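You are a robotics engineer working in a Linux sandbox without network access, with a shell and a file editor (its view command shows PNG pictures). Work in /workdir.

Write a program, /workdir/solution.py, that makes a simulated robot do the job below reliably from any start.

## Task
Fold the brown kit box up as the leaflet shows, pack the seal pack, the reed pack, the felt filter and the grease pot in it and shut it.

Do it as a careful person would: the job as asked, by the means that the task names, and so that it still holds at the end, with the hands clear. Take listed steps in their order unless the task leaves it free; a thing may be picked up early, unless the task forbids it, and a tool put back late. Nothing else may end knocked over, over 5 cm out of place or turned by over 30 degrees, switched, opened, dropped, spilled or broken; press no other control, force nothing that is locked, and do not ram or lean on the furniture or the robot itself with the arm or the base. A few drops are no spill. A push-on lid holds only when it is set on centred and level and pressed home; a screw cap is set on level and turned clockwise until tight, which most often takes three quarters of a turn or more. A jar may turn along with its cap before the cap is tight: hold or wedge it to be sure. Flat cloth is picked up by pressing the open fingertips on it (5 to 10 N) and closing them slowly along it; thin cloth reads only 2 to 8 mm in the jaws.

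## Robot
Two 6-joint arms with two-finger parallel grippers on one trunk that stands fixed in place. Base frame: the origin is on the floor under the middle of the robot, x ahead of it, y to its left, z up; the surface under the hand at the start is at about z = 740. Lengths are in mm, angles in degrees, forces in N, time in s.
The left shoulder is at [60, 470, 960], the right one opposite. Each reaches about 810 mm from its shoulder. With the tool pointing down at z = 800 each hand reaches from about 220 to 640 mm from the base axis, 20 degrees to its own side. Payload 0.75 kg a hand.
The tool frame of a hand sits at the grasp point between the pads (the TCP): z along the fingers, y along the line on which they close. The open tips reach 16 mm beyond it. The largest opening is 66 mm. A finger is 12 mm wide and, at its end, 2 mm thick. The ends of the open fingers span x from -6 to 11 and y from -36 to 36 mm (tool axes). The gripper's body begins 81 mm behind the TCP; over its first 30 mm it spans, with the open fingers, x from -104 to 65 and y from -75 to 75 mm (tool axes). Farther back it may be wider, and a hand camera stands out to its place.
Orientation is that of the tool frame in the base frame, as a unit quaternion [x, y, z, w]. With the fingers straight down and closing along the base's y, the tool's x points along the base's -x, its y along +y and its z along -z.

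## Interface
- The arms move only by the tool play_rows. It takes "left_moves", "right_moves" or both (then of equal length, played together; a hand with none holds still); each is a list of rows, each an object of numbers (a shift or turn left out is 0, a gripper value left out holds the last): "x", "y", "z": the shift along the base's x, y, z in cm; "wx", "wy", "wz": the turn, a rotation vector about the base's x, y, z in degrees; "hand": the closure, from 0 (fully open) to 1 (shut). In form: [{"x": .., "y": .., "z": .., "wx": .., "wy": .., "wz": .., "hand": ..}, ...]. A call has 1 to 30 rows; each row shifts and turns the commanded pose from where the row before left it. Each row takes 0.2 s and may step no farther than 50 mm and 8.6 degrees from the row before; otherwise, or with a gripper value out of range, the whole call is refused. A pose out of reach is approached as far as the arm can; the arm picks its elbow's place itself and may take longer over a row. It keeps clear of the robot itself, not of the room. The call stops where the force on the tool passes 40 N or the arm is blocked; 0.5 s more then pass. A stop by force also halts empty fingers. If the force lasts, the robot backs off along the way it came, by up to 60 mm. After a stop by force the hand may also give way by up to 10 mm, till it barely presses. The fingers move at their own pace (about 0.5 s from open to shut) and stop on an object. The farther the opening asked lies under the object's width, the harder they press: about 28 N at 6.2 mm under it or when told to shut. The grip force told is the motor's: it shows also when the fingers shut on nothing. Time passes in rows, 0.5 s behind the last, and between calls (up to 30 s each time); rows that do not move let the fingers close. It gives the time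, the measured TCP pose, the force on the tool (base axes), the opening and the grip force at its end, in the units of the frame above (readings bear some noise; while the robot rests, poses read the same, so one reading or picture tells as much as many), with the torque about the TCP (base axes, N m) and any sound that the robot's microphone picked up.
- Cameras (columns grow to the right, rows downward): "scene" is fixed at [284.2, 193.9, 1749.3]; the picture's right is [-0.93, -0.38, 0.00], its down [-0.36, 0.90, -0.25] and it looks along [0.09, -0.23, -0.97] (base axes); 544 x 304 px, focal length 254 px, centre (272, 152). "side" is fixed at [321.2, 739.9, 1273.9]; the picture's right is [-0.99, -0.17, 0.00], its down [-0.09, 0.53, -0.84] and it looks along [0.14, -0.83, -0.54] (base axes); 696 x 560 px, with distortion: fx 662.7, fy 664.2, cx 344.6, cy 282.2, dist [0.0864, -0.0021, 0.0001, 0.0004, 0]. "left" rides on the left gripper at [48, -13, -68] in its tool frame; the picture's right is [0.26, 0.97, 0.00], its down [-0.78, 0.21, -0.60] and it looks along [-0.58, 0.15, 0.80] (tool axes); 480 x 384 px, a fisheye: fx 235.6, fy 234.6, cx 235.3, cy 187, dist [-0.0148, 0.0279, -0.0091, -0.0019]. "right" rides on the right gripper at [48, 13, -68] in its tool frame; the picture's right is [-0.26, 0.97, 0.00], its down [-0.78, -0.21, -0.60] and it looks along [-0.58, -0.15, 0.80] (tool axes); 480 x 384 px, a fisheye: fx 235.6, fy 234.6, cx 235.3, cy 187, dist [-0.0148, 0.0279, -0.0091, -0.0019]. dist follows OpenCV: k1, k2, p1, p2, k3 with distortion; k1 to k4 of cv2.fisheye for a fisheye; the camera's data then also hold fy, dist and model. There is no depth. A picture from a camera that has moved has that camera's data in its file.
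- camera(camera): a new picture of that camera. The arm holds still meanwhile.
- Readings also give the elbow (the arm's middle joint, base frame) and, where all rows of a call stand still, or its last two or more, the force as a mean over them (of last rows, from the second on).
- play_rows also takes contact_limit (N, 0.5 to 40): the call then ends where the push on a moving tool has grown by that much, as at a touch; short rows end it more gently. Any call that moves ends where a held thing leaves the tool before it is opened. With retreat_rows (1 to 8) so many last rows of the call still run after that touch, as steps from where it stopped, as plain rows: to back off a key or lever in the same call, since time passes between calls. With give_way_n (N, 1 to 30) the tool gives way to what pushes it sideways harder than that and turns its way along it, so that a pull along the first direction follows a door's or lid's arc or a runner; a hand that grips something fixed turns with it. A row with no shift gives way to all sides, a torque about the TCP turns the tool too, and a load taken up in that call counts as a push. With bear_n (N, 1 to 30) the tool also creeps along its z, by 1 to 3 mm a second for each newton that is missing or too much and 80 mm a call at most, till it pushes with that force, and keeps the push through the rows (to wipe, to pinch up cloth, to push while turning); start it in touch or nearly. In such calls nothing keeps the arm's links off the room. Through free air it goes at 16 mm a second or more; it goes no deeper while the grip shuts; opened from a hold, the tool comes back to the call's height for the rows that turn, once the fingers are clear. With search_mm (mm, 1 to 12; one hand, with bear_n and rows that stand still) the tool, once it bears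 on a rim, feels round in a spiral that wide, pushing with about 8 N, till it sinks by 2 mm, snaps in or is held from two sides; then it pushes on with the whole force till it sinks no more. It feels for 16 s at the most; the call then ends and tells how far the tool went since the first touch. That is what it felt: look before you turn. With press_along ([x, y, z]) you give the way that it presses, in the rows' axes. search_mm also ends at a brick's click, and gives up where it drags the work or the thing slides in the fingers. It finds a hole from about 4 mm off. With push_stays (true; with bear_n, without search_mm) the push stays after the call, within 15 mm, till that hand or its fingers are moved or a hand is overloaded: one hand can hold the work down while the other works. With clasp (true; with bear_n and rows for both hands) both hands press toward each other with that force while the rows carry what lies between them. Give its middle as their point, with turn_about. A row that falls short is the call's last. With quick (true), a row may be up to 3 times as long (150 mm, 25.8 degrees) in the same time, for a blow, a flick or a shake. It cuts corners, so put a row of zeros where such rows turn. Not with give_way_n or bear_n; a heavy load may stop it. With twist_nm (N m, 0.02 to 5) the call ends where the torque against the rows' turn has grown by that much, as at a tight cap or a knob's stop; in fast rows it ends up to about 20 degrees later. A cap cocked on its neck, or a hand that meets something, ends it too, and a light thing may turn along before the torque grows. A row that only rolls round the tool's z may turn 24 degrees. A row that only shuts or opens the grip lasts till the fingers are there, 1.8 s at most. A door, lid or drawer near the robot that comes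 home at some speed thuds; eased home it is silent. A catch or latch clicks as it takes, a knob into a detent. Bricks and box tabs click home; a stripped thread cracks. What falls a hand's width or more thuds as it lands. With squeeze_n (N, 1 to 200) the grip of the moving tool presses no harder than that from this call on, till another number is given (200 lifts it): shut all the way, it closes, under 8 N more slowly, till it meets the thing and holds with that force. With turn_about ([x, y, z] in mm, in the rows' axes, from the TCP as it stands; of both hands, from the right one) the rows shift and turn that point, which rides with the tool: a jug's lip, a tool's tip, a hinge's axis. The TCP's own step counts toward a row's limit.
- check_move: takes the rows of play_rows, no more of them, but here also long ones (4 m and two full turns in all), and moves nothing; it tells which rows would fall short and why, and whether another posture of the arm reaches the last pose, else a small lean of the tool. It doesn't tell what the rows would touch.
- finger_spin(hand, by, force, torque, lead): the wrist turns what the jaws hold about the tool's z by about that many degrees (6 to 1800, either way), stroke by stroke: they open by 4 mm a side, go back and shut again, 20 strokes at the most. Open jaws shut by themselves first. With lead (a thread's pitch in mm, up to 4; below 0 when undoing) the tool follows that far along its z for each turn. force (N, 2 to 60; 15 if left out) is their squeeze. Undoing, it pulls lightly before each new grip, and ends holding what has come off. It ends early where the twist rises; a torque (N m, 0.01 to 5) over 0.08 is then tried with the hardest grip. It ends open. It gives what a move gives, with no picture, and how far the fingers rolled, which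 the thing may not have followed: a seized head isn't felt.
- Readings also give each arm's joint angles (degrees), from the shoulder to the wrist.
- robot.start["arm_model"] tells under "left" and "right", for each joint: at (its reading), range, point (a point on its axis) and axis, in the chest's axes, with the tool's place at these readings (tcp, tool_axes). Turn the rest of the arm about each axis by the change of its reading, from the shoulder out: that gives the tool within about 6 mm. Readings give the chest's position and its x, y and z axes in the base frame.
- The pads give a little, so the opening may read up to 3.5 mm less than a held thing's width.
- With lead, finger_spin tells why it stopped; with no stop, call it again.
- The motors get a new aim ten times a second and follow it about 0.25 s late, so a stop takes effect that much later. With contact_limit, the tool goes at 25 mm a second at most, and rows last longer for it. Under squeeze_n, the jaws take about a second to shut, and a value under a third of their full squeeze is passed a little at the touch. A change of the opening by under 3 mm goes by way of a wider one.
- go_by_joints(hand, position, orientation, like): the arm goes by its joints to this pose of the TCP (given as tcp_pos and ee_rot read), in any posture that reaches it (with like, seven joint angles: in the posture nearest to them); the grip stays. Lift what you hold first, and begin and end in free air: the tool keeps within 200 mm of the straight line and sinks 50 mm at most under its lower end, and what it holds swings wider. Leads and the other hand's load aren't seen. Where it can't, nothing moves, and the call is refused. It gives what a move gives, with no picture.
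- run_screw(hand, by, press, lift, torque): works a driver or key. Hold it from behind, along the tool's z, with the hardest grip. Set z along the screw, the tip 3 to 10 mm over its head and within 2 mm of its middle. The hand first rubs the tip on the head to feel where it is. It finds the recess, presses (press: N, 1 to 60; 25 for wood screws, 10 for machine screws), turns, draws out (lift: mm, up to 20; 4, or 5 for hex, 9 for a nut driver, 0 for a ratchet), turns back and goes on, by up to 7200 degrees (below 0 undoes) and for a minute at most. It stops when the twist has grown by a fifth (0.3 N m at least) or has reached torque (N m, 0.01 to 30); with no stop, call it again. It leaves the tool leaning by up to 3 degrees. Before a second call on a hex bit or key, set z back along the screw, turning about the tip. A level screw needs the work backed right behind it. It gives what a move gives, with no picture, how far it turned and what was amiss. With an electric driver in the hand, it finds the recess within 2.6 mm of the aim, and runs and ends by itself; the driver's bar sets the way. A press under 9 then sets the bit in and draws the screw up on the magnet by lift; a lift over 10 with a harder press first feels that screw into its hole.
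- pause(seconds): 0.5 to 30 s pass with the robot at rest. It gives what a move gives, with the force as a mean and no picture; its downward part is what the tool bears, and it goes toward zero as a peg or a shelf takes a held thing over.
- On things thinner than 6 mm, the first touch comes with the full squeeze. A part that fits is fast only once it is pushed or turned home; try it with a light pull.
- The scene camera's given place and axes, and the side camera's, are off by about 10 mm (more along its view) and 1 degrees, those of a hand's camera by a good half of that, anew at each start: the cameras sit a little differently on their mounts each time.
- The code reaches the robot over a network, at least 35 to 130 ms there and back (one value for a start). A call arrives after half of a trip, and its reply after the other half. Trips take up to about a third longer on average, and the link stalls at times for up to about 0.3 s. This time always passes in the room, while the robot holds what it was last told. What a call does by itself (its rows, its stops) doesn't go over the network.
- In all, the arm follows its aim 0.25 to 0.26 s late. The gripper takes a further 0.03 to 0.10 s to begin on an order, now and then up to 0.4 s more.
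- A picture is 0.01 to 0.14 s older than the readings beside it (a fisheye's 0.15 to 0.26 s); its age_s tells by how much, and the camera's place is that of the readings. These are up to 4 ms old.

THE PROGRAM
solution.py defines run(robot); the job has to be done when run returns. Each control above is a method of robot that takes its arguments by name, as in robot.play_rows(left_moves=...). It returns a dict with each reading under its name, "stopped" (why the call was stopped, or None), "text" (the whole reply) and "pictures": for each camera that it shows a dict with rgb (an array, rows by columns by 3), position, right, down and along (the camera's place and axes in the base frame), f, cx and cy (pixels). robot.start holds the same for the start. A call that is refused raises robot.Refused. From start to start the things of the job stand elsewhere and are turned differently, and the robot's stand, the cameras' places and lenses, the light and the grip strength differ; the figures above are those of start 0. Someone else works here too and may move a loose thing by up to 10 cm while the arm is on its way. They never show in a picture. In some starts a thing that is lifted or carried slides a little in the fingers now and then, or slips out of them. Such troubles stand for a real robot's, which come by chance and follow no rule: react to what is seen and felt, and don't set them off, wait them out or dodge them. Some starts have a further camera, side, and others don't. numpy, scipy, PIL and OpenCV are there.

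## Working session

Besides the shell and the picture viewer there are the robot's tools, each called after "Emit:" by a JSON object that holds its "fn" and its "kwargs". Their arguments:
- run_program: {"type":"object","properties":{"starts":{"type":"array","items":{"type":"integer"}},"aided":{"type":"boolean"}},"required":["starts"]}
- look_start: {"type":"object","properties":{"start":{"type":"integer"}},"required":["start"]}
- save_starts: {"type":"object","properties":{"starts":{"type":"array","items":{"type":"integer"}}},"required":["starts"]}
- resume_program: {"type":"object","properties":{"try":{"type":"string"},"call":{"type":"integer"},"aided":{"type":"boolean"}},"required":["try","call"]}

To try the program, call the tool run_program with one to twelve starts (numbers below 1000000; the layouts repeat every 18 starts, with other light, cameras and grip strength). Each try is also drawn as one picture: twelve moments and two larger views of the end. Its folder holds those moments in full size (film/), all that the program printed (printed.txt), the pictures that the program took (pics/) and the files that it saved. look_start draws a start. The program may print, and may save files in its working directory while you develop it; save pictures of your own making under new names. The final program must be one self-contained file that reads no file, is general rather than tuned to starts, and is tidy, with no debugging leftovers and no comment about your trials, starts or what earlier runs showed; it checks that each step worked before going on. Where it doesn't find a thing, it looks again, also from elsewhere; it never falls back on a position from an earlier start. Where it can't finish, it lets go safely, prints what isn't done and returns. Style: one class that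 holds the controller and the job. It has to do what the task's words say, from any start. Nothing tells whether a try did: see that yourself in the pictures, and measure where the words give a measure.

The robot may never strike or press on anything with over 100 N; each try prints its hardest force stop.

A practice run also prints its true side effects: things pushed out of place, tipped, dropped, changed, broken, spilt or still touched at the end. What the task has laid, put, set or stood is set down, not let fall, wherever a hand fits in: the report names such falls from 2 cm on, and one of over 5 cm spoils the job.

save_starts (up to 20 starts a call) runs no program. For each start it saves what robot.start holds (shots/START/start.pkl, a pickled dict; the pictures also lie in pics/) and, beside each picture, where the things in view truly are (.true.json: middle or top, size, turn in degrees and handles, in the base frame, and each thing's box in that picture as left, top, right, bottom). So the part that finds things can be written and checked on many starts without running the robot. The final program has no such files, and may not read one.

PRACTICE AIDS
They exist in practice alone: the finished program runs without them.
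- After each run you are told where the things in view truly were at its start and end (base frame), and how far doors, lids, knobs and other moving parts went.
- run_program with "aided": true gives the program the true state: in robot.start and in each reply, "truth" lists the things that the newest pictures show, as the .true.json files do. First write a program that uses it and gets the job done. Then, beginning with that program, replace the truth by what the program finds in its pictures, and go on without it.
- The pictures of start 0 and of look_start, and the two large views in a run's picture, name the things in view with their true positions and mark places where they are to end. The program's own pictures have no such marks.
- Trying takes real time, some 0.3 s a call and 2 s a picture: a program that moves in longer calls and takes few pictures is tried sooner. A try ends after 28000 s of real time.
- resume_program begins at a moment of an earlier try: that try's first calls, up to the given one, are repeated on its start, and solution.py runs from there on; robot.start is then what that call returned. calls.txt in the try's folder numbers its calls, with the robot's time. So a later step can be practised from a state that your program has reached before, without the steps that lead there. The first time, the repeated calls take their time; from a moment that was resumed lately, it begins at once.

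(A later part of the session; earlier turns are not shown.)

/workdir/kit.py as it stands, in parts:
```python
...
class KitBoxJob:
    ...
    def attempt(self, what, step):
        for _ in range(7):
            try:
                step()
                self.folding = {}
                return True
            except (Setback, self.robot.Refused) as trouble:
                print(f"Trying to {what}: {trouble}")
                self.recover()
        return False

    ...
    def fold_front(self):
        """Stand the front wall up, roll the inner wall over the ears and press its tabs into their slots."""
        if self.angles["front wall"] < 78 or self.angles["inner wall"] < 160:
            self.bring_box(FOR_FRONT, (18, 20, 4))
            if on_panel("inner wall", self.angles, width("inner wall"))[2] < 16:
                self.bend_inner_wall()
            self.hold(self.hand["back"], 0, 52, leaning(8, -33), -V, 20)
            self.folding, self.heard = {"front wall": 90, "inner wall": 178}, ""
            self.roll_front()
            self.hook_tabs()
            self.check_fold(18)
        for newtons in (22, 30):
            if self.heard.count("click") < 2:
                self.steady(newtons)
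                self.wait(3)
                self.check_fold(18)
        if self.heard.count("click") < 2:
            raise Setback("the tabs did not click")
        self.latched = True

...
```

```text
truly, at the start (base frame, mm): brown kit box middle [447.0, -84.0, 741.0], turned -6.0 degrees; seal pack middle [585.0, 364.0, 750.0], turned 155.0 degrees; brown kit box inside top [447.0, -82.0, 743.0], turned -6.0 degrees; reed pack middle [652.0, 276.0, 749.0], turned 4.0 degrees; felt filter middle [620.0, -360.0, 750.0], turned 171.0 degrees; grease pot middle [415.0, -458.0, 750.0], turned 122.0 degrees; brown kit box inner wall middle [428.0, -250.0, 741.0], turned to -0.0 degrees (shut 90.0, open 0.0); brown kit box wall top middle [431.0, -221.0, 741.0], turned to -0.0 degrees (shut 90.0, open 0.0); brown kit box front wall middle [435.0, -191.0, 741.0], turned to -0.0 degrees (shut 90.0, open 0.0); brown kit box left back ear middle [341.0, 36.0, 741.0], turned to 0.0 degrees (shut 90.0, open 0.0); brown kit box left lid wing middle [364.0, 141.0, 741.0], turned to 0.0 degrees (shut 90.0, open 0.0); brown kit box left front ear middle [318.0, -178.0, 741.0], turned to -0.0 degrees (shut 90.0, open 0.0); brown kit box back wall middle [459.0, 24.0, 741.0], turned to -0.0 degrees (shut 90.0, open 0.0); brown kit box right front ear middle [552.0, -204.0, 741.0], turned to -0.0 degrees (shut 90.0, open 0.0); brown kit box lid middle [470.0, 126.0, 741.0], turned to 0.0 degrees (shut 90.0, open 0.0); brown kit box left side middle [329.0, -71.0, 741.0], turned to 0.0 degrees (shut 90.0, open 0.0)
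truly, at the end (base frame, mm): brown kit box middle [445.0, -97.0, 741.0], turned -1.0 degrees; seal pack middle [410.0, -139.0, 753.0], turned -90.0 degrees; brown kit box inside top [445.0, -95.0, 743.0], turned -1.0 degrees; reed pack middle [484.0, -138.0, 752.0], turned 90.0 degrees; felt filter middle [491.0, -53.0, 753.0], turned -96.0 degrees; grease pot middle [431.0, -36.0, 753.0], turned -134.0 degrees; brown kit box wall top middle [444.0, -175.0, 795.0], turned to 88.2 degrees (shut 90.0, open 0.0); brown kit box left front ear middle [381.0, -174.0, 768.0], turned to 89.6 degrees (shut 90.0, open 0.0); brown kit box front wall middle [444.0, -179.0, 768.0], turned to 89.5 degrees (shut 90.0, open 0.0); brown kit box inner wall middle [444.0, -172.0, 769.0], turned to 91.0 degrees (shut 90.0, open 0.0); brown kit box right front ear middle [507.0, -176.0, 768.0], turned to 89.6 degrees (shut 90.0, open 0.0); brown kit box lid flap middle [447.0, 82.0, 943.0], turned to 17.3 degrees (shut 90.0, open 0.0); brown kit box left side middle [353.0, -96.0, 768.0], turned to 89.2 degrees (shut 90.0, open 0.0); brown kit box lid middle [447.0, 51.0, 851.0], turned to 21.7 degrees (shut 90.0, open 0.0); brown kit box left lid wing middle [359.0, 34.0, 861.0], turned to 88.4 degrees (shut 90.0, open 0.0)
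truly, parts that move: brown kit box inner wall turns from 90 (shut) to 0 (open) degrees: -0 at the start, -0.8 to 110.2 on the way, 91 at the end; brown kit box wall top turns from 90 (shut) to 0 (open) degrees: -0 at the start, -0.6 to 97.3 on the way, 88.2 at the end; brown kit box front wall turns from 90 (shut) to 0 (open) degrees: -0 at the start, -0 to 91.4 on the way, 89.5 at the end; brown kit box left back ear turns from 90 (shut) to 0 (open) degrees: 0 at the start, -40.1 to 146 on the way, 89.1 at the end; brown kit box left lid wing turns from 90 (shut) to 0 (open) degrees: 0 at the start, 0 to 153.7 on the way, 88.4 at the end; brown kit box left front ear turns from 90 (shut) to 0 (open) degrees: -0 at the start, -40.2 to 143.2 on the way, 89.6 at the end; brown kit box back wall turns from 90 (shut) to 0 (open) degrees: -0 at the start, -0.5 to 91 on the way, 71.3 at the end; brown kit box right front ear turns from 90 (shut) to 0 (open) degrees: -0 at the start, -64.9 to 144.7 on the way, 89.6 at the end

start 25: the program ran to its end; ended at 1048 s after 516 calls; force stops 0; side effects: none; picture: runs/060_start25/film.png
truly, at the start (base frame, mm): brown kit box middle [435.0, -75.0, 741.0], turned 10.0 degrees; seal pack middle [565.0, 282.0, 750.0], turned 82.0 degrees; brown kit box inside top [434.0, -73.0, 743.0], turned 10.0 degrees; reed pack middle [446.0, 356.0, 749.0], turned -64.0 degrees; felt filter middle [305.0, -371.0, 750.0], turned -73.0 degrees; grease pot middle [277.0, -254.0, 750.0], turned -39.0 degrees; brown kit box left lid wing middle [290.0, 117.0, 741.0], turned to 0.0 degrees (shut 90.0, open 0.0); brown kit box lid middle [396.0, 133.0, 741.0], turned to 0.0 degrees (shut 90.0, open 0.0); brown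 kit box back wall middle [415.0, 32.0, 741.0], turned to -0.0 degrees (shut 90.0, open 0.0); brown kit box left back ear middle [299.0, 9.0, 741.0], turned to 0.0 degrees (shut 90.0, open 0.0); brown kit box lid flap middle [379.0, 230.0, 741.0], turned to 0.0 degrees (shut 90.0, open 0.0); brown kit box left side middle [319.0, -96.0, 741.0], turned to 0.0 degrees (shut 90.0, open 0.0); brown kit box left front ear middle [338.0, -202.0, 741.0], turned to -0.0 degrees (shut 90.0, open 0.0); brown kit box right lid wing middle [502.0, 156.0, 741.0], turned to 0.0 degrees (shut 90.0, open 0.0); brown kit box right back ear middle [531.0, 52.0, 741.0], turned to 0.0 degrees (shut 90.0, open 0.0); brown kit box front wall middle [454.0, -181.0, 741.0], turned to -0.0 degrees (shut 90.0, open 0.0)
truly, at the end (base frame, mm): brown kit box middle [436.0, -51.0, 742.0], turned 1.0 degrees; seal pack middle [586.0, 335.0, 750.0], turned 82.0 degrees; brown kit box inside top [435.0, -49.0, 743.0], turned 1.0 degrees; reed pack middle [509.0, 423.0, 749.0], turned -64.0 degrees; felt filter middle [305.0, -371.0, 750.0], turned -73.0 degrees; grease pot middle [352.0, -457.0, 750.0], turned -39.0 degrees; brown kit box lid flap middle [432.0, 259.0, 742.0], turned to 0.0 degrees (shut 90.0, open 0.0); brown kit box left lid wing middle [326.0, 162.0, 742.0], turned to 0.1 degrees (shut 90.0, open 0.0); brown kit box wall top middle [436.0, -130.0, 796.0], turned to 71.8 degrees (shut 90.0, open 0.0); brown kit box lid middle [433.0, 160.0, 741.0], turned to 0.0 degrees (shut 90.0, open 0.0); brown kit box left front ear middle [374.0, -130.0, 768.0], turned to 89.6 degrees (shut 90.0, open 0.0); brown kit box front wall middle [436.0, -133.0, 768.0], turned to 89.3 degrees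 (shut 90.0, open 0.0); brown kit box inner wall middle [436.0, -124.0, 771.0], turned to 101.7 degrees (shut 90.0, open 0.0); brown kit box right front ear middle [498.0, -129.0, 768.0], turned to 89.6 degrees (shut 90.0, open 0.0); brown kit box right lid wing middle [541.0, 165.0, 742.0], turned to 0.1 degrees (shut 90.0, open 0.0)
truly, parts that move: brown kit box left lid wing turns from 90 (shut) to 0 (open) degrees: 0 at the start, 0 to 0.1 on the way, 0.1 at the end; brown kit box lid turns from 90 (shut) to 0 (open) degrees: 0 at the start, -0.1 to 0.3 on the way, 0 at the end; brown kit box back wall turns from 90 (shut) to 0 (open) degrees: -0 at the start, -0.4 to 0.4 on the way, -0 at the end; brown kit box left back ear turns from 90 (shut) to 0 (open) degrees: 0 at the start, -54.8 to 0 on the way, -28.8 at the end; brown kit box lid flap turns from 90 (shut) to 0 (open) degrees: 0 at the start, 0 to 0 on the way, 0 at the end; brown kit box left side turns from 90 (shut) to 0 (open) degrees: 0 at the start, 0 to 153.6 on the way, 90.2 at the end; brown kit box left front ear turns from 90 (shut) to 0 (open) degrees: -0 at the start, -54.9 to 144 on the way, 89.6 at the end; brown kit box right lid wing turns from 90 (shut) to 0 (open) degrees: 0 at the start, 0 to 0.1 on the way, 0.1 at the end

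start 27: the program ran to its end; ended at 1370 s after 579 calls; force stops 0; side effects: none; picture: runs/060_start27/film.png
truly, at the start (base frame, mm): brown kit box middle [457.0, -41.0, 741.0], turned -4.0 degrees; seal pack middle [570.0, 359.0, 750.0], turned 47.0 degrees; brown kit box inside top [457.0, -39.0, 743.0], turned -4.0 degrees; reed pack middle [418.0, 416.0, 749.0], turned -150.0 degrees; felt filter middle [558.0, -342.0, 750.0], turned 20.0 degrees; grease pot middle [337.0, -329.0, 750.0], turned 101.0 degrees; brown kit box left lid wing middle [364.0, 180.0, 741.0], turned to 0.0 degrees (shut 90.0, open 0.0); brown kit box lid middle [471.0, 170.0, 741.0], turned to 0.0 degrees (shut 90.0, open 0.0); brown kit box left front ear middle [332.0, -141.0, 741.0], turned to -0.0 degrees (shut 90.0, open 0.0); brown kit box left back ear middle [346.0, 74.0, 741.0], turned to 0.0 degrees (shut 90.0, open 0.0); brown kit box lid flap middle [477.0, 268.0, 741.0], turned to 0.0 degrees (shut 90.0, open 0.0); brown kit box left side middle [339.0, -33.0, 741.0], turned to 0.0 degrees (shut 90.0, open 0.0); brown kit box back wall middle [464.0, 67.0, 741.0], turned to -0.0 degrees (shut 90.0, open 0.0); brown kit box front wall middle [450.0, -149.0, 741.0], turned to -0.0 degrees (shut 90.0, open 0.0); brown kit box wall top middle [448.0, -179.0, 741.0], turned to -0.0 degrees (shut 90.0, open 0.0); brown kit box inner wall middle [446.0, -208.0, 741.0], turned to -0.0 degrees (shut 90.0, open 0.0)
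truly, at the end (base frame, mm): brown kit box middle [436.0, -64.0, 741.0], turned -1.0 degrees; seal pack middle [407.0, -92.0, 753.0], turned 89.0 degrees; brown kit box inside top [436.0, -63.0, 743.0], turned -1.0 degrees; reed pack middle [474.0, -94.0, 752.0], turned -91.0 degrees; felt filter middle [475.0, -25.0, 753.0], turned 113.0 degrees; grease pot middle [416.0, -25.0, 753.0], turned -171.0 degrees; brown kit box wall top middle [434.0, -143.0, 794.0], turned to 93.5 degrees (shut 90.0, open 0.0); brown kit box left front ear middle [372.0, -142.0, 768.0], turned to 89.6 degrees (shut 90.0, open 0.0); brown kit box front wall middle [434.0, -146.0, 768.0], turned to 89.5 degrees (shut 90.0, open 0.0); brown kit box inner wall middle [434.0, -139.0, 768.0], turned to 85.7 degrees (shut 90.0, open 0.0); brown kit box lid flap middle [434.0, -135.0, 771.0], turned to 87.0 degrees (shut 90.0, open 0.0); brown kit box right front ear middle [496.0, -144.0, 768.0], turned to 89.6 degrees (shut 90.0, open 0.0)
truly, parts that move: brown kit box left lid wing turns from 90 (shut) to 0 (open) degrees: 0 at the start, 0 to 151.8 on the way, 88.5 at the end; brown kit box lid turns from 90 (shut) to 0 (open) degrees: 0 at the start, -0.9 to 92.8 on the way, 92.8 at the end; brown kit box left front ear turns from 90 (shut) to 0 (open) degrees: -0 at the start, -64 to 147.1 on the way, 89.6 at the end; brown kit box left back ear turns from 90 (shut) to 0 (open) degrees: 0 at the start, -64 to 148.7 on the way, 89.5 at the end; brown kit box lid flap turns from 90 (shut) to 0 (open) degrees: 0 at the start, 0 to 128 on the way, 87 at the end; brown kit box left side turns from 90 (shut) to 0 (open) degrees: 0 at the start, 0 to 156.4 on the way, 89.7 at the end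; brown kit box back wall turns from 90 (shut) to 0 (open) degrees: -0 at the start, -0.3 to 90.5 on the way, 87.6 at the end; brown kit box front wall turns from 90 (shut) to 0 (open) degrees: -0 at the start, -1 to 90.5 on the way, 89.5 at the end

start 30: the program ran to its end; ended at 1982 s after 883 calls; force stops 0; side effects: none; picture: runs/060_start30/film.png
truly, at the start (base frame, mm): brown kit box middle [409.0, -28.0, 741.0], turned -171.0 degrees; seal pack middle [495.0, 354.0, 750.0], turned -125.0 degrees; brown kit box inside top [409.0, -30.0, 743.0], turned -171.0 degrees; reed pack middle [653.0, 356.0, 749.0], turned -38.0 degrees; felt filter middle [459.0, -431.0, 750.0], turned 19.0 degrees; grease pot middle [387.0, -447.0, 750.0], turned -8.0 degrees; brown kit box wall top middle [388.0, 108.0, 741.0], turned to -0.0 degrees (shut 90.0, open 0.0); brown kit box inner wall middle [383.0, 137.0, 741.0], turned to -0.0 degrees (shut 90.0, open 0.0); brown kit box front wall middle [392.0, 79.0, 741.0], turned to -0.0 degrees (shut 90.0, open 0.0); brown kit box right front ear middle [276.0, 59.0, 741.0], turned to -0.0 degrees (shut 90.0, open 0.0); brown kit box back wall middle [426.0, -135.0, 741.0], turned to -0.0 degrees (shut 90.0, open 0.0); brown kit box right back ear middle [309.0, -153.0, 741.0], turned to 0.0 degrees (shut 90.0, open 0.0); brown kit box right lid wing middle [337.0, -257.0, 741.0], turned to 0.0 degrees (shut 90.0, open 0.0); brown kit box lid middle [442.0, -237.0, 741.0], turned to 0.0 degrees (shut 90.0, open 0.0); brown kit box right side middle [292.0, -47.0, 741.0], turned to 0.0 degrees (shut 90.0, open 0.0); brown kit box left front ear middle [509.0, 96.0, 741.0], turned to -0.0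 degrees (shut 90.0, open 0.0)
truly, at the end (base frame, mm): brown kit box middle [433.0, 69.0, 741.0], turned -180.0 degrees; seal pack middle [462.0, 99.0, 753.0], turned 90.0 degrees; brown kit box inside top [433.0, 67.0, 743.0], turned -180.0 degrees; reed pack middle [393.0, 98.0, 752.0], turned 90.0 degrees; felt filter middle [393.0, 30.0, 753.0], turned -70.0 degrees; grease pot middle [455.0, 32.0, 753.0], turned -98.0 degrees; brown kit box wall top middle [433.0, 147.0, 795.0], turned to 90.1 degrees (shut 90.0, open 0.0); brown kit box right front ear middle [370.0, 147.0, 768.0], turned to 89.6 degrees (shut 90.0, open 0.0); brown kit box front wall middle [433.0, 151.0, 768.0], turned to 89.5 degrees (shut 90.0, open 0.0); brown kit box inner wall middle [433.0, 144.0, 768.0], turned to 89.1 degrees (shut 90.0, open 0.0); brown kit box lid flap middle [433.0, 139.0, 771.0], turned to 86.9 degrees (shut 90.0, open 0.0); brown kit box left front ear middle [495.0, 147.0, 768.0], turned to 89.6 degrees (shut 90.0, open 0.0)
truly, parts that move: brown kit box wall top turns from 90 (shut) to 0 (open) degrees: -0 at the start, -0 to 98.1 on the way, 90.1 at the end; brown kit box inner wall turns from 90 (shut) to 0 (open) degrees: -0 at the start, -1.3 to 111.8 on the way, 89.1 at the end; brown kit box front wall turns from 90 (shut) to 0 (open) degrees: -0 at the start, -0.1 to 90.5 on the way, 89.5 at the end; brown kit box right front ear turns from 90 (shut) to 0 (open) degrees: -0 at the start, -45.4 to 146 on the way, 89.6 at the end; brown kit box back wall turns from 90 (shut) to 0 (open) degrees: -0 at the start, -0.8 to 90.5 on the way, 87.6 at the end; brown kit box right back ear turns from 90 (shut) to 0 (open) degrees: 0 at the start, -45.3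 to 146 on the way, 89.5 at the end; brown kit box right lid wing turns from 90 (shut) to 0 (open) degrees: 0 at the start, 0 to 153.6 on the way, 88.7 at the end; brown kit box lid turns from 90 (shut) to 0 (open) degrees: 0 at the start, -1.1 to 92.8 on the way, 92.8 at the end

start 34: the program ran to its end; ended at 1048 s after 500 calls; force stops 3, the hardest at 42 N; side effects: none; picture: runs/060_start34/film.png
truly, at the start (base frame, mm): brown kit box middle [490.0, -49.0, 741.0], turned 9.0 degrees; seal pack middle [655.0, 361.0, 750.0], turned -167.0 degrees; brown kit box inside top [490.0, -47.0, 743.0], turned 9.0 degrees; reed pack middle [536.0, 344.0, 749.0], turned -92.0 degrees; felt filter middle [443.0, -321.0, 750.0], turned 115.0 degrees; grease pot middle [339.0, -278.0, 750.0], turned 98.0 degrees; brown kit box left lid wing middle [349.0, 145.0, 741.0], turned to 0.0 degrees (shut 90.0, open 0.0); brown kit box left back ear middle [356.0, 38.0, 741.0], turned to 0.0 degrees (shut 90.0, open 0.0); brown kit box lid middle [455.0, 160.0, 741.0], turned to 0.0 degrees (shut 90.0, open 0.0); brown kit box left front ear middle [391.0, -174.0, 741.0], turned to -0.0 degrees (shut 90.0, open 0.0); brown kit box lid flap middle [439.0, 257.0, 741.0], turned to 0.0 degrees (shut 90.0, open 0.0); brown kit box left side middle [373.0, -68.0, 741.0], turned to 0.0 degrees (shut 90.0, open 0.0); brown kit box back wall middle [472.0, 58.0, 741.0], turned to -0.0 degrees (shut 90.0, open 0.0); brown kit box front wall middle [508.0, -156.0, 741.0], turned to -0.0 degrees (shut 90.0, open 0.0); brown kit box wall top middle [513.0, -185.0, 741.0], turned to -0.0 degrees (shut 90.0, open 0.0); brown kit box right lid wing middle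 [561.0, 180.0, 741.0], turned to 0.0 degrees (shut 90.0, open 0.0)
truly, at the end (base frame, mm): brown kit box middle [432.0, -54.0, 742.0], turned 3.0 degrees; seal pack middle [655.0, 361.0, 750.0], turned -167.0 degrees; brown kit box inside top [432.0, -52.0, 743.0], turned 3.0 degrees; reed pack middle [550.0, 365.0, 749.0], turned -92.0 degrees; felt filter middle [500.0, -340.0, 750.0], turned 115.0 degrees; grease pot middle [337.0, -341.0, 750.0], turned 99.0 degrees; brown kit box lid flap middle [416.0, 256.0, 742.0], turned to 0.0 degrees (shut 90.0, open 0.0); brown kit box inner wall middle [439.0, -177.0, 782.0], turned to 71.7 degrees (shut 90.0, open 0.0); brown kit box wall top middle [440.0, -189.0, 757.0], turned to 35.3 degrees (shut 90.0, open 0.0); brown kit box left lid wing middle [314.0, 155.0, 742.0], turned to 0.1 degrees (shut 90.0, open 0.0); brown kit box lid middle [421.0, 157.0, 741.0], turned to 0.2 degrees (shut 90.0, open 0.0); brown kit box left front ear middle [374.0, -138.0, 769.0], turned to 85.3 degrees (shut 90.0, open 0.0); brown kit box front wall middle [438.0, -161.0, 748.0], turned to 14.1 degrees (shut 90.0, open 0.0); brown kit box right lid wing middle [528.0, 166.0, 742.0], turned to 0.2 degrees (shut 90.0, open 0.0); brown kit box right front ear middle [499.0, -131.0, 768.0], turned to 85.1 degrees (shut 90.0, open 0.0)
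truly, parts that move: brown kit box left lid wing turns from 90 (shut) to 0 (open) degrees: 0 at the start, 0 to 0.1 on the way, 0.1 at the end; brown kit box left back ear turns from 90 (shut) to 0 (open) degrees: 0 at the start, -38.8 to 0 on the way, -18.4 at the end; brown kit box lid turns from 90 (shut) to 0 (open) degrees: 0 at the start, -0.2 to 0.2 on the way, 0.2 at the end; brown kit box left front ear turns from 90 (shut) to 0 (open) degrees: -0 at the start, -38.8 to 143.1 on the way, 85.3 at the end; brown kit box lid flap turns from 90 (shut) to 0 (open) degrees: 0 at the start, 0 to 0 on the way, 0 at the end; brown kit box left side turns from 90 (shut) to 0 (open) degrees: 0 at the start, 0 to 149.3 on the way, 88.4 at the end; brown kit box back wall turns from 90 (shut) to 0 (open) degrees: -0 at the start, -0.7 to 0.2 on the way, -0.2 at the end; brown kit box front wall turns from 90 (shut) to 0 (open) degrees: -0 at the start, -0 to 91.2 on the way, 14.1 at the end

start 36: the program ran to its end; ended at 1000 s after 478 calls; force stops 1, the hardest at 41 N; side effects: none; picture: runs/060_start36/film.png
truly, at the start (base frame, mm): brown kit box middle [449.0, 33.0, 741.0], turned 168.0 degrees; seal pack middle [344.0, 286.0, 750.0], turned -65.0 degrees; brown kit box inside top [448.0, 31.0, 743.0], turned 168.0 degrees; reed pack middle [499.0, 286.0, 749.0], turned -170.0 degrees; felt filter middle [575.0, -433.0, 750.0], turned 25.0 degrees; grease pot middle [417.0, -387.0, 750.0], turned -102.0 degrees; brown kit box right lid wing middle [300.0, -156.0, 741.0], turned to 0.0 degrees (shut 90.0, open 0.0); brown kit box right back ear middle [311.0, -49.0, 741.0], turned to 0.0 degrees (shut 90.0, open 0.0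); brown kit box lid middle [406.0, -174.0, 741.0], turned to 0.0 degrees (shut 90.0, open 0.0); brown kit box back wall middle [427.0, -74.0, 741.0], turned to -0.0 degrees (shut 90.0, open 0.0); brown kit box right side middle [333.0, 56.0, 741.0], turned to 0.0 degrees (shut 90.0, open 0.0); brown kit box right front ear middle [355.0, 162.0, 741.0], turned to -0.0 degrees (shut 90.0, open 0.0); brown kit box lid flap middle [386.0, -271.0, 741.0], turned to 0.0 degrees (shut 90.0, open 0.0); brown kit box front wall middle [470.0, 139.0, 741.0], turned to -0.0 degrees (shut 90.0, open 0.0); brown kit box wall top middle [476.0, 168.0, 741.0], turned to -0.0 degrees (shut 90.0, open 0.0); brown kit box left lid wing middle [511.0, -199.0, 741.0], turned to 0.0 degrees (shut 90.0, open 0.0)
truly, at the end (base frame, mm): brown kit box middle [421.0, 67.0, 742.0], turned 178.0 degrees; seal pack middle [341.0, 339.0, 750.0], turned -65.0 degrees; brown kit box inside top [421.0, 65.0, 743.0], turned 178.0 degrees; reed pack middle [523.0, 340.0, 749.0], turned -171.0 degrees; felt filter middle [575.0, -433.0, 750.0], turned 25.0 degrees; grease pot middle [358.0, -409.0, 750.0], turned -102.0 degrees; brown kit box lid flap middle [408.0, -243.0, 742.0], turned to 0.0 degrees (shut 90.0, open 0.0); brown kit box inner wall middle [426.0, 196.0, 782.0], turned to 72.0 degrees (shut 90.0, open 0.0); brown kit box wall top middle [426.0, 203.0, 755.0], turned to 25.5 degrees (shut 90.0, open 0.0); brown kit box right front ear middle [361.0, 148.0, 768.0], turned to 88.0 degrees (shut 90.0, open 0.0); brown kit box front wall middle [425.0, 174.0, 747.0], turned to 12.4 degrees (shut 90.0, open 0.0); brown kit box right lid wing middle [305.0, -144.0, 742.0], turned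 to 0.0 degrees (shut 90.0, open 0.0); brown kit box lid middle [412.0, -145.0, 741.0], turned to 0.1 degrees (shut 90.0, open 0.0); brown kit box left front ear middle [486.0, 143.0, 768.0], turned to 88.2 degrees (shut 90.0, open 0.0); brown kit box left lid wing middle [520.0, -152.0, 742.0], turned to 0.2 degrees (shut 90.0, open 0.0); brown kit box right side middle [329.0, 70.0, 768.0], turned to 89.2 degrees (shut 90.0, open 0.0)
truly, parts that move: brown kit box right lid wing turns from 90 (shut) to 0 (open) degrees: 0 at the start, 0 to 0.1 on the way, 0 at the end; brown kit box right back ear turns from 90 (shut) to 0 (open) degrees: 0 at the start, -44.3 to 0 on the way, -21.9 at the end; brown kit box lid turns from 90 (shut) to 0 (open) degrees: 0 at the start, -0.3 to 0.3 on the way, 0.1 at the end; brown kit box back wall turns from 90 (shut) to 0 (open) degrees: -0 at the start, -0.6 to 0.3 on the way, -0.1 at the end; brown kit box right side turns from 90 (shut) to 0 (open) degrees: 0 at the start, 0 to 150.7 on the way, 89.2 at the end; brown kit box right front ear turns from 90 (shut) to 0 (open) degrees: -0 at the start, -44.3 to 147.4 on the way, 88 at the end; brown kit box lid flap turns from 90 (shut) to 0 (open) degrees: 0 at the start, 0 to 0 on the way, 0 at the end; brown kit box front wall turns from 90 (shut) to 0 (open) degrees: -0 at the start, -0.1 to 91.3 on the way, 12.4 at the end
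```

```bash
cd /workdir; for n in 20 23 27 30 24 31 32 33 22 25 34 36; do echo "== $n"; ./S 060 $n 'PRINT' 110 | sed 's/@ PRINT //; s/Trying to //' | uniq -c; done
```

```text
== 20
      1 The box is folded, packed and shut.
== 23
      1 The box is folded, packed and shut.
== 27
      1 fold up one side: the fingertip slips off the near side
      1 The box is folded, packed and shut.
== 30
      5 roll the front wall in: the tabs did not click
      1 roll the front wall in: the front wall stands at 52 degrees
      1 fold the near wing: the fingertip slips off the near wing
      1 fold the near wing: the near wing stands at 22 degrees
      1 fold the near wing: the near wing stands at 24 degrees
      1 The box is folded, packed and shut.
== 24
      1 roll the front wall in: a move was stopped: FORCE right
      1 roll the front wall in: the front wall stands at 53 degrees
      1 roll the front wall in: a move was stopped: FORCE right
      1 roll the front wall in: the front wall stands at 53 degrees
      3 roll the front wall in: a move was stopped: FORCE right
      1 Not done: roll the front wall in, turn in the far back ear, turn in the near back ear, fold the far wi
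== 31
      7 roll the front wall in: the tabs did not click
      1 Not done: roll the front wall in, turn in the far back ear, turn in the near back ear, fold the far wi
== 32
      1 fold the near wing: the fingertip slips off the near wing
      1 fold the near wing: the near wing stands at 13 degrees
      1 fold the near wing: the near wing stands at 16 degrees
      1 fold the near wing: the near wing stands at 11 degrees
      1 fold the near wing: the near wing stands at 13 degrees
      1 fold the near wing: the near wing stands at 15 degrees
      1 fold the near wing: the near wing stands at 14 degrees
      1 Not done: fold the near wing, fold the flap, raise the back wall, pack the seal pack, pack the reed pa
== 33
      7 make room on the bench: no hand can get at the felt filter
      1 Not done: make room on the bench, fold up one side, fold up the other side, turn in the far front ear,
== 22
      1 roll the front wall in: a move was stopped: FORCE right
      1 fold the near wing: the fingertip slips off the near wing
      1 shut the lid: the back wall stands at 57 degrees
      1 shut the lid: the back wall stands at 45 degrees
      5 shut the lid: a move was stopped: FORCE left
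      1 Not done: shut the lid
== 25
      1 fold up one side: the fingertip slips off the near side
      7 roll the front wall in: the tabs did not click
      1 Not done: roll the front wall in, turn in the far back ear, turn in the near back ear, fold the far wi
== 34
      1 roll the front wall in: the front wall stands at 52 degrees
      1 roll the front wall in: a move was stopped: FORCE right
      1 roll the front wall in: the front wall stands at 52 degrees
      1 roll the front wall in: a move was stopped: FORCE right
      1 roll the front wall in: the front wall stands at 52 degrees
      1 roll the front wall in: a move was stopped: FORCE right
      1 roll the front wall in: the tabs did not click
      1 Not done: roll the front wall in, turn in the far back ear, turn in the near back ear, fold the far wi
== 36
      1 roll the front wall in: the fingertip slips off the inner wall
      2 roll the front wall in: the front wall stands at 49 degrees
      1 roll the front wall in: a move was stopped: FORCE left
      3 roll the front wall in: the tabs did not click
      1 Not done: roll the front wall in, turn in the far back ear, turn in the near back ear, fold the far wi
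```

```bash
cd /workdir && for n in 20 23 27 32 31 25 30 24 34 36 22; do echo "== $n"; a=$(./S 060 $n '^@6' | head -1 | sed 's/.*#\([0-9]*\) .*/\1/'); ./T 060 $n $a $((a+130)) 'roll_front|hook_tabs|\*\*|front wall [0-9]|raise_front' | grep -v '@ at' | awk '{print} /:1014|FORCE/{exit}' | sed 's/hook_tabs/h/; s/^#//' | head -${1:-12}; done
```

```text
== 20
@ box [450 -49 -0] [-2.9 -1.3 -0.1] front wall 3/4 inner wall 22/21
274 raise_front:987 F [5 -96 67] e [5.5 -0.4 3.8] f [-6 -4 5] g65.9
276 roll_front:999 F [8 -69 33] e [8.2 -0.9 9.3] f [-8 -13 11] g30.6
277 h:1007 F [8 -75 27] e [7.7 0.1 6.4] f [12 10 -6] g19.4
278 h:1009 F [8 -77 29] e [7.5 1.1 7.6] f [10 6 -4] g14.4
279 h:1010 F [7 -78 28] e [7.2 0.1 7.1] f [3 0 5] g14.4
280 h:1011 F [6 -76 18] e [6 1.9 6 ] f [13 12 -4] g18.7
281 h:1009 F [6 -80 19] e [6 -2 6.4] f [3 -0 -6] g8.3
282 h:1010 F [6 -81 18] e [6.4 -2.8 4.6] f [-0 -2 4] g9.0
283 h:1011 F [4 -80 13] e [4.5 -2.3 1 ] f [9 7 0] g9.0
 ** ['heard: click, click']
284 h:1014 F [4 -79 17] e [4 -0.7 1.7] f [11 10 -5] g36.0
== 23
@ box [450 -49 0] [-1.5 1 0.1] front wall 1/7 inner wall 32/19
241 raise_front:987 F [2 -89 63] e [1.9 0.2 2 ] f [-7 -5 4] g65.9
243 roll_front:999 F [3 -67 31] e [2.7 1.8 7 ] f [-11 -12 11] g31.3
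244 h:1007 F [3 -73 27] e [3.1 2.5 5.8] f [11 11 -5] g19.7
245 h:1009 F [3 -74 28] e [3 4.3 6.9] f [12 10 -6] g17.0
246 h:1010 F [3 -75 27] e [3.1 3.4 6 ] f [11 8 8] g17.6
247 h:1011 F [4 -72 21] e [3.9 5.9 8.6] f [13 12 -3] g21.3
248 h:1009 F [4 -75 22] e [3.7 2.8 9.4] f [6 5 -4] g12.4
249 h:1010 F [4 -77 22] e [4.1 1.5 8.9] f [-1 -0 6] g12.2
250 h:1011 F [0 -76 12] e [0.5 2.4 -0.1] f [13 12 -1] g13.0
251 h:1009 F [0 -78 13] e [0.2 -0.4 -0.2] f [3 3 -3] g8.6
252 h:1010 F [-1 -78 11] e [-0.6 -0.3 -1.5] f [11 9 2] g8.6
== 27
@ box [420 -59 -1] [-4.7 0.3 0.2] front wall 4/6 inner wall 26/20
238 raise_front:987 F [-1 -93 64] e [-0.5 0.2 1.1] f [-7 -6 4] g66.1
240 roll_front:999 F [2 -67 27] e [1.5 1.2 3.5] f [-6 -7 8] g31.0
241 h:1007 F [1 -73 24] e [1.3 2.6 2.9] f [9 10 -7] g21.4
242 h:1009 F [1 -73 25] e [1.1 4.9 3.5] f [12 13 -6] g19.6
243 h:1010 F [0 -73 24] e [0.4 4.7 2.6] f [10 13 5] g19.8
244 h:1011 F [0 -72 18] e [0.2 5.5 6.5] f [10 14 -1] g22.3
245 h:1009 F [0 -74 19] e [0.4 4.2 6.3] f [3 5 -5] g18.7
246 h:1010 F [0 -73 19] e [0.5 4.6 6.3] f [2 5 10] g18.7
247 h:1011 F [1 -73 14] e [0.8 5 1.7] f [12 14 -4] g20.3
248 h:1009 F [1 -78 15] e [1 0.3 2.5] f [7 8 -3] g8.5
249 h:1010 F [1 -78 13] e [0.5 0.3 0.3] f [4 5 6] g8.8
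== 32
@ box [421 -56 -1] [4.9 0 0.2] front wall 1/5 inner wall 25/19
253 raise_front:987 F [3 -94 65] e [2.8 -0 1.6] f [-7 -6 5] g65.9
257 roll_front:999 F [1 -68 28] e [1 0.3 3.8] f [-7 -9 7] g30.7
258 h:1007 F [0 -76 24] e [0.4 -0.8 3.5] f [9 10 -6] g16.4
259 h:1009 F [-0 -79 25] e [-0.3 -0.6 4.2] f [7 8 -6] g8.6
260 h:1010 F [0 -79 25] e [0.3 -1 4.2] f [6 7 10] g8.6
261 h:1011 F [-1 -79 8] e [-1 -0.6 -3.6] f [7 9 -3] g8.6
262 h:1014 F [-1 -81 12] e [-1.4 -2.7 -2.7] f [8 8 -5] g35.7
== 31
@ box [452 -45 1] [2.3 3 0.7] front wall 2/5 inner wall 27/21
284 raise_front:987 F [4 -95 62] e [3.6 -2.5 -0.3] f [-7 -6 5] g66.0
286 roll_front:999 F [1 -68 30] e [0.6 0.6 5.8] f [-10 -10 11] g30.9
287 h:1007 F [1 -73 26] e [0.9 2.2 5.4] f [13 13 -6] g19.0
288 h:1009 F [1 -78 27] e [1 0.3 6.2] f [10 11 -7] g8.5
289 h:1010 F [1 -78 28] e [1 0.3 6.6] f [13 13 7] g8.5
290 h:1011 F [-3 -78 10] e [-3.2 -0.4 -2.3] f [13 14 -0] g8.5
291 h:1014 F [-5 -81 12] e [-5.1 -3.4 -3.4] f [7 5 -5] g35.7
== 25
@ box [435 -50 1] [2.3 3.7 0.6] front wall 3/9 inner wall 34/20
292 raise_front:987 F [3 -91 62] e [3.3 -1.8 1.6] f [-7 -6 5] g65.9
294 roll_front:999 F [1 -68 30] e [1.5 0.8 6.5] f [-10 -10 8] g30.0
296 h:1007 F [2 -74 28] e [2 1.2 6.7] f [9 8 -2] g18.6
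297 h:1009 F [2 -77 29] e [1.9 0.9 7.7] f [6 5 -2] g11.3
298 h:1010 F [2 -78 29] e [1.9 0.4 8.1] f [6 6 14] g11.6
299 h:1011 F [-0 -77 9] e [-0.4 1.4 -3 ] f [12 11 -1] g13.5
300 h:1009 F [-0 -78 10] e [-0.2 -0.2 -3.1] f [10 9 -3] g8.6
301 h:1010 F [-1 -79 9] e [-0.9 -0.7 -3.5] f [9 8 3] g8.6
302 h:1011 F [-2 -79 9] e [-2.3 -0.8 -3.4] f [5 5 -1] g8.9
303 h:1014 F [-2 -79 12] e [-2.3 -0.9 -2.8] f [9 9 -5] g35.9
== 30
@ box [450 49 0] [-3.2 -2.1 0.2] front wall 2/4 inner wall 28/22
235 raise_front:987 F [1 -88 65] e [1.2 3.7 2.8] f [-7 -6 5] g66.1
238 roll_front:999 F [0 -67 31] e [0.1 1.9 7.1] f [-9 -12 11] g31.2
239 h:1007 F [1 -73 26] e [0.6 2.6 4.9] f [10 12 -4] g19.8
240 h:1009 F [1 -76 28] e [0.8 2.3 7.1] f [5 4 -5] g11.0
241 h:1010 F [1 -77 28] e [0.7 1.5 6.6] f [9 9 11] g10.6
242 h:1011 F [-2 -78 8] e [-2.2 0.5 -3.9] f [11 12 -1] g8.7
243 h:1014 F [-3 -81 11] e [-3.2 -2.9 -4.1] f [2 4 -5] g35.7
== 24
227 raise_front:987 F [4 -92 69] e [4.5 0.4 6.2] f [-6 -6 4] g65.9
229 roll_front:999 F [7 -67 47] e [0 0 0] f [3 1 -1] g33.1
 ** ['FORCE right row 6
== 34
276 raise_front:987 F [2 -98 63] e [2 -2.6 -0.3] f [-6 -4 4] g66.1
278 roll_front:999 F [3 -70 27] e [3 -1.3 3 ] f [-5 -11 8] g28.9
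281 h:1007 F [2 -78 22] e [2.2 -2.2 0.8] f [12 10 -5] g14.4
282 h:1009 F [3 -79 25] e [2.6 -0.8 3.6] f [11 9 -5] g8.0
283 h:1010 F [3 -79 25] e [2.7 -1.4 3.6] f [10 7 11] g8.4
284 h:1011 F [-3 -79 8] e [-3.1 -1.1 -4.5] f [8 9 -2] g8.7
285 h:1014 F [-3 -79 11] e [-2.7 -0.8 -4.3] f [9 9 -7] g36.1
== 36
262 raise_front:987 F [0 -96 65] e [0.4 1.3 1.1] f [-7 -5 6] g66.1
264 roll_front:999 F [1 -70 24] e [1.5 -1.1 -0.2] f [-10 -13 9] g29.2
266 h:1007 F [1 -77 22] e [0.7 -1.6 1.4] f [9 9 -0] g15.8
267 h:1009 F [1 -79 23] e [1.2 -0.8 2.4] f [11 10 0] g8.3
268 h:1010 F [1 -79 23] e [0.9 -1.1 2.4] f [5 6 8] g8.3
269 h:1011 F [-2 -79 7] e [-2.4 -1 -4.8] f [7 7 -0] g9.2
270 h:1014 F [-2 -80 10] e [-2.3 -2.2 -4.7] f [6 7 -7] g36.5
== 22
@ box [442 -48 1] [-3.1 -1.4 0.1] front wall 1/4 inner wall 25/19
256 raise_front:987 F [2 -95 64] e [2.1 -0.9 1.2] f [-6 -5 5] g66.0
258 roll_front:999 F [4 -67 49] e [0 0 0] f [5 2 5] g31.2
 ** ['FORCE right row 6
```

```bash
cd /workdir && ./T 060 31 291 345 'steady|box|\*\*' ; echo; ./T 060 30 243 300 'steady|box|\*\*'; echo; ./T 060 32 262 290 'steady|box|\*\*'; ./S 060 30 'inner wall [0-9]' | sed 's/.*\] //' | tr '\n' ';'
```

```text
#298 look_at_box:764 B [-42 227 220] e [0.3 1.1 0.2] f [2 -3 -3] g0.0
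#298 look_at_box:764 F [-47 -144 219] e [0.2 0.7 -0.5] f [9 7 0] g0.0
@ box [452 -45 1] [1.5 3.2 0.5] front wall 89/90 inner wall 178/178
#306 steady:818 F [1 -57 56] e [1.5 1.2 4.9] f [-2 -3 22] g0.0
#310 look_at_box:764 B [-43 227 224] e [-0.1 1.7 3.8] f [8 -7 2] g0.0
#310 look_at_box:764 F [-46 -146 220] e [0.6 -1.1 -0 ] f [9 6 -0] g0.0
@ box [452 -44 1] [0.8 4 0.6] front wall 89/90 inner wall 178/178
#318 steady:818 F [0 -57 56] e [0.4 0.7 4.9] f [-2 -2 28] g0.0
#322 look_at_box:764 B [-44 227 227] e [-1.2 2 6.7] f [2 -2 -1] g0.0
#322 look_at_box:764 F [-47 -145 219] e [0.1 -0.2 -0.5] f [10 7 -1] g0.0
@ box [453 -44 1] [1.5 3 0.7] front wall 89/90 inner wall 178/178
#327 look_at_box:764 B [-44 228 227] e [-1.1 2.3 7.1] f [-8 7 -4] g0.0
#327 look_at_box:764 F [-48 -144 221] e [-1.1 0.5 1 ] f [5 4 0] g0.0
@ box [452 -43 1] [1.4 3.8 0.7] front wall 89/90 inner wall 178/178
#335 steady:818 F [2 -58 56] e [2 0.2 4.7] f [-3 -2 20] g0.0
#339 look_at_box:764 B [-44 227 225] e [-0.7 1.5 5.4] f [6 -6 3] g0.0
#339 look_at_box:764 F [-47 -146 220] e [0.3 -1.9 0.1] f [10 7 1] g0.0
@ box [453 -44 1] [1.9 3.4 0.7] front wall 89/90 inner wall 178/177

#250 look_at_box:764 F [-45 -145 221] e [-0.4 0.5 0.7] f [8 8 1] g0.0
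#250 look_at_box:764 B [-46 224 217] e [-0.7 -0.9 -3 ] f [2 -2 -4] g0.0
@ box [450 48 0] [-3.3 -2.2 0.1] front wall 89/90 inner wall 178/178
#258 steady:818 F [1 -57 55] e [0.6 0.5 3.9] f [-7 -6 21] g0.0
#262 look_at_box:764 F [-43 -146 218] e [1.3 -0.5 -1.5] f [10 7 1] g0.0
#262 look_at_box:764 B [-46 225 221] e [-0.9 0.3 0.9] f [8 -6 1] g0.0
@ box [450 47 0] [-3.7 -2.8 0 ] front wall 89/90 inner wall 178/178
#270 steady:818 F [0 -58 55] e [0.5 -0.4 4 ] f [-4 -3 27] g0.0
#274 look_at_box:764 F [-44 -144 220] e [1.1 0.8 0.2] f [9 6 -0] g0.0
#274 look_at_box:764 B [-47 225 224] e [-1.7 0.4 3.7] f [2 -2 -1] g0.0
@ box [451 48 0] [-3.5 -2.4 0.1] front wall 89/90 inner wall 178/178
#279 look_at_box:764 F [-44 -145 221] e [0.3 0.3 0.6] f [8 6 0] g0.0
#279 look_at_box:764 B [-46 226 224] e [-1.2 1.1 3.7] f [1 0 -0] g0.0
@ box [450 47 0] [-3.6 -2.7 0.1] front wall 90/90 inner wall 178/178
#287 steady:818 F [-0 -57 55] e [-0.1 1 4 ] f [-8 -3 20] g0.0
#291 look_at_box:764 F [-46 -145 221] e [-1 0.5 0.9] f [10 8 1] g0.0
#291 look_at_box:764 B [-45 225 225] e [-0.1 0.2 5.1] f [0 -2 -0] g0.0
@ box [451 47 0] [-3 -1.9 0 ] front wall 89/90 inner wall 178/177
#299 steady:818 F [0 -57 55] e [0.1 0.6 3.9] f [-6 -2 26] g0.0

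#269 look_at_box:764 B [-47 224 218] e [-0 0 -1.5] f [7 -6 -2] g0.0
#269 look_at_box:764 F [-42 -144 220] e [0.1 1.5 -0.5] f [9 8 0] g0.0
@ box [421 -56 -1] [5 1.2 0.1] front wall 89/90 inner wall 178/179
#277 steady:818 F [1 -57 55] e [0.7 0.9 3.6] f [-3 -1 19] g0.0
 ** ['heard: click, click']
#281 look_at_box:764 B [-48 225 223] e [-0 1.2 2.9] f [3 -4 -1] g0.0
#281 look_at_box:764 F [-42 -146 219] e [0.3 0.1 -0.5] f [9 6 1] g0.0
@ box [421 -56 -1] [4.9 0.9 0 ] front wall 89/90 inner wall 178/179
#290 bring_box:843 F [-0 -77 23] e [-0.1 0.5 -1.6] f [5 4 10] g8.4
front wall 2/4 inner wall 28/22;front wall 89/90 inner wall 178/178;front wall 89/90 inner wall 178/178;front wall 89/90 inner wall 178/178;front wall 90/90 inner wall 178/178;front wall 89/90 inner wall 178/177;front wall 89/90 inner wall 178/177;front wall 89/90 inner wall 178/177;front wall 89/90 inner wall 178/177;front wall 89/90 inner wall 178/176;front wall 88/90 inner wall 178/176;front wall 89/90 inner wall 178/176;front wall 89/90 inner wall 178/176;front wall 89/90 inner wall 178/176;front wall 89/90 inner wall 178/176;front wall 89/90 inner wall 178/175;front wall 88/90 inner wall 178/175;front wall 89/90 inner wall 178/175;front wall 52/52 inner wall 178/116;front wall 51/52 inner wall 178/116;front wall 44/45 inner wall 112/120;front wall 89/90 inner wall 178/179;front wall 90/90 inner wall 178/179;
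```

```bash
cd /workdir && grep -n "def fold_front" -A52 tmp/ctx7/kit0.py | cut -d- -f2- | sed -n 14,52p; cat dev/x1.py | head -30
```

```text
            radial, normal = UP * sin(angle) - V * cos(angle), UP * cos(angle) + V * sin(angle)
            lean = np.interp(angle, [6, 20], [38, 48])
            slope = max(angle, 90 - lean + FLARE)
            point = on_panel("front wall", {"front wall": angle}, 111) - (off + 2) * V + UP
            point -= np.interp(angle, [30, 75], [11, 24]) * (UP * sin(slope) - V * cos(slope))
            return self.pose(point, leaning(0, lean), -U, push=push * normal - strut * radial)

        hand = self.hand["front"]
        self.prise(hand, "inner wall", partial(self.at_edge, "inner wall", 0, [leaning(0, 10)], -U), upto=45, preload=14)
        self.go(hand, under(20, 30, push=0), under(20, 30, push=0), under(6, 16, push=0), under(6, 16, push=-3), step=10)
        self.go(hand, *[under(a, strut=np.interp(a, [15, 45], [7, 0])) for a in np.linspace(6, 90, 16)], step=14)

    def roll_front(self):
        """Roll the inner wall over the ears, then pinch and press it till both tabs click."""
        def at(roll, gap):
            top = min(90, 0.85 * roll)
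            point = partial(on_panel, "inner wall", {"front wall": 88, "wall top": top, "inner wall": roll - top})
            reach, push, pull = (np.interp(roll, [0, 40, 90, 120, 150], values) for values in
                                 ([30, 27, 16, 22, 36], [2, 5, 11, 9, 5], [0, 0, 0, 3, 1]))
            return self.pose(point(reach), leaning(0, min(48, (180 - roll) * 0.44)), -U, gap, V,
                             point(reach + pull, off=-push) - point(reach))

        def astride(v, z, lean, gap, push=(0, 0, 0)):
            return self.pose([0, v, z], leaning(0, lean), -U, gap, push=push)

        hand, self.heard = self.hand["front"], ""
        self.go(hand, *[at(0, gap) for gap in np.linspace(0, OPEN, 12)], *[at(a, OPEN) for a in np.linspace(5, 90, 10)], step=12)
        self.go(hand, *[at(92, gap) for gap in np.linspace(OPEN, 30, 10)], *[at(a, 30) for a in np.linspace(98, 146, 7)], step=12)
        for _ in range(5):
            self.go(hand, astride(-68, 21, -8, 30, 3 * UP),
                    *[astride(-83 + gap / 2, 21, -6, gap, 4 * UP) for gap in (22, 22, 22, 15, 15, 15)],
                    *[astride(-78, 21, -2, 0, 4 * UP)] * 4)
            self.go(hand, astride(-78, 21, -2, 0, -8 * V), *[astride(-83, 21, -2, 20, -19 * V)] * 3)
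            self.go(hand, astride(-83, 21, -2, 20, -19 * V - 10 * UP), astride(-83, 14, -2, 20, -19 * V - 21 * UP), step=2)
            if self.heard.count("click") >= 2:
                break
        self.go(hand, *[astride(-78, 17, 0, 36)] * 3)
        return self.heard.count("click") >= 2

from aid import *
def at(j,roll,gap,extra=0):
    top = min(90, 0.85 * roll)
    point = partial(on_panel, "inner wall", {"front wall": 88, "wall top": top, "inner wall": roll - top})
    reach, push, pull = (np.interp(roll, [0, 40, 90, 120, 150], values) for values in ([30, 27, 16, 22, 36], [2, 5, 11, 9, 5], [0, 0, 0, 3, 1]))
    return j.pose(point(reach), leaning(0, min(48, (180 - roll) * 0.44)), -U, gap, V, point(reach + pull, off=-push) - point(reach)+extra*V)
def pk(j,tag=''):
    j.robot.camera(camera='scene');j.say('   >>',tag,j.tbox(),*[f'{k[:7]} {j.true[k][0]:.1f}' for k in('front wall','wall top','inner wall','far front ear','near front ear','far side','near side') if j.true[k][1]==j.robot.n])
def a(j,F):
    pk(j)
    j.go(F,*[at(j,92,g) for g in np.linspace(OPEN,30,10)],step=12);pk(j)
    for r in np.linspace(98,138,6): j.go(F,at(j,r,30),step=12);pk(j,r)
def astride(j,v,z,lean,gap,push=(0,0,0)): return j.pose([0,v,z],leaning(0,lean),-U,gap,push=push)
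def pk(j,tag=''):
    j.robot.camera(camera='scene');a=np.array([j.true[k][0] for k in('front wall','wall top','inner wall')]);c=np.cumsum(a)
    j.say('   >>',tag,j.tbox(),a,'tab',np.array([-81.5-cos(c)@[53.1,6.6,54.8],1.5+sin(c)@[53.1,6.6,54.8]]),'hold',np.round(j.reading[j.hand['back']+'_wrist_force']))
def b(j,F):
    j.go(F,*[at(j,92,g,e) for g,e in zip(np.linspace(OPEN,30,10),np.linspace(0,8,10))],*[at(j,r,30,8) for r in np.linspace(98,146,7)],step=12);pk(j)
    A=partial(astride,j)
    for _ in range(3):
        j.go(F,A(-68,21,-8,30,3*UP));pk(j)
        j.go(F,*[A(-83+gap/2,21,-6,gap,4*UP) for gap in (22,22,22,15,15,15)],*[A(-78,21,-2,0,4*UP)]*4);pk(j,'pinch')
        j.go(F,A(-78,21,-2,0,-8*V),*[A(-83,21,-2,20,-19*V)]*3);pk(j,'pull')
        j.go(F,A(-83,21,-2,20,-19*V-10*UP),A(-83,14,-2,20,-19*V-21*UP),step=2);pk(j,'press')
        if 'click, click' in j.heard: break
def c(j,F):
    j.go(F,*[at(j,92,g,e) for g,e in zip(np.linspace(OPEN,30,10),np.linspace(0,8,10))],*[at(j,r,30,8) for r in np.linspace(98,146,7)],step=12)
    A=partial(astride,j)
    j.go(F,A(-68,21,-8,30,3*UP),*[A(-83+gap/2,21,-6,gap,4*UP) for gap in (22,22,22,15,15,15)],*[A(-78,21,-2,0,4*UP)]*4);pk(j,'pinch')
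    j.go(F,*[A(-76,21,-2,20)]*2,A(-76,12,-2,20),A(-76,12,-2,20));pk(j,'lower')
```

```bash
cd /workdir && for n in 19 21 26 28 35; do echo == $n; grep -B3 -m1 'click' runs/052_start$n/log.txt | sed 's/  */ /g; s/\. /  /g; s/\.\]/]/g; s/  */ /g; s/\[ /[/g'; done;  for n in 23 27 22; do echo == $n; grep -B3 -m1 'heard: click' runs/060_start$n/log.txt | sed 's/  */ /g; s/\. /  /g; s/\.\]/]/g; s/  */ /g; s/\[ /[/g'; done
```

```text
== 19
#251 roll_front:970 F [-2 -85 22] e [-1.9 -2.2 0.8] f [11 27 -2] g22.8
#252 roll_front:971 F [-4 -88 8] e [-3.8 -4.8 -6 ] f [2 18 11] g23.2
#253 roll_front:967 F [1 -80 21] e [0.8 -2.2 -0 ] f [12 10 -1] g8.4
 ** ['heard: click, click']
== 21
#228 roll_front:967 F [-1 -83 22] e [-0.8 -5.1 0.5] f [9 8 -0] g8.4
#229 roll_front:970 F [2 -91 21] e [1.9 -7.8 0 ] f [11 26 -4] g23.9
#230 roll_front:971 F [1 -91 14] e [0.6 -8.5 -0.2] f [2 16 14] g24.5
 ** ['heard: click, click']
== 26
#264 roll_front:967 F [1 -80 18] e [1.2 -2.3 -2.7] f [11 10 -2] g8.3
#265 roll_front:970 F [-0 -89 17] e [-0.2 -6.1 -4.1] f [11 24 -4] g23.0
#266 roll_front:971 F [-2 -89 7] e [-2.3 -5.8 -6.8] f [5 19 15] g23.2
 ** ['heard: click, click']
== 28
#203 roll_front:970 F [-0 -88 20] e [-0.4 -4.8 -0.6] f [11 26 -4] g23.2
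#204 roll_front:971 F [-1 -89 15] e [-0.6 -6 0.9] f [7 23 16] g23.6
#205 roll_front:967 F [3 -83 26] e [2.7 -4.5 4.8] f [12 10 -0] g8.6
 ** ['heard: click, click']
== 35
#280 roll_front:967 F [4 -82 18] e [4.2 -3.7 -2.8] f [10 8 -7] g8.3
#281 roll_front:970 F [4 -90 17] e [4.1 -7.1 -4.5] f [10 22 -5] g22.8
#282 roll_front:971 F [4 -90 9] e [3.8 -7.2 -4.9] f [8 19 12] g23.1
 ** ['heard: click, click']
== 23
#264 travel:628 F [-0 -57 90] e [-0.5 1 -0.4] f [1 0 4] g0.0
#265 travel:630 F [-1 -57 86] e [-0.9 1.1 0 ] f [1 -1 3] g0.0
#267 steady:818 F [-1 -56 53] e [-1.1 1.7 2.4] f [-7 -3 18] g0.0
 ** ['heard: click, click']
== 27
#247 hook_tabs:1011 F [1 -73 14] e [0.8 5 1.7] f [12 14 -4] g20.3
#248 hook_tabs:1009 F [1 -78 15] e [1 0.3 2.5] f [7 8 -3] g8.5
#249 hook_tabs:1010 F [1 -78 13] e [0.5 0.3 0.3] f [4 5 6] g8.8
 ** ['heard: click, click']
== 22
#310 travel:628 F [2 -59 89] e [2 -0.7 -0.9] f [3 -0 2] g0.0
#311 travel:630 F [1 -58 85] e [1.1 -0.2 -0.8] f [2 0 3] g0.0
#313 steady:818 F [2 -57 53] e [1.9 1 1.5] f [3 2 16] g0.0
 ** ['heard: click, click']
```

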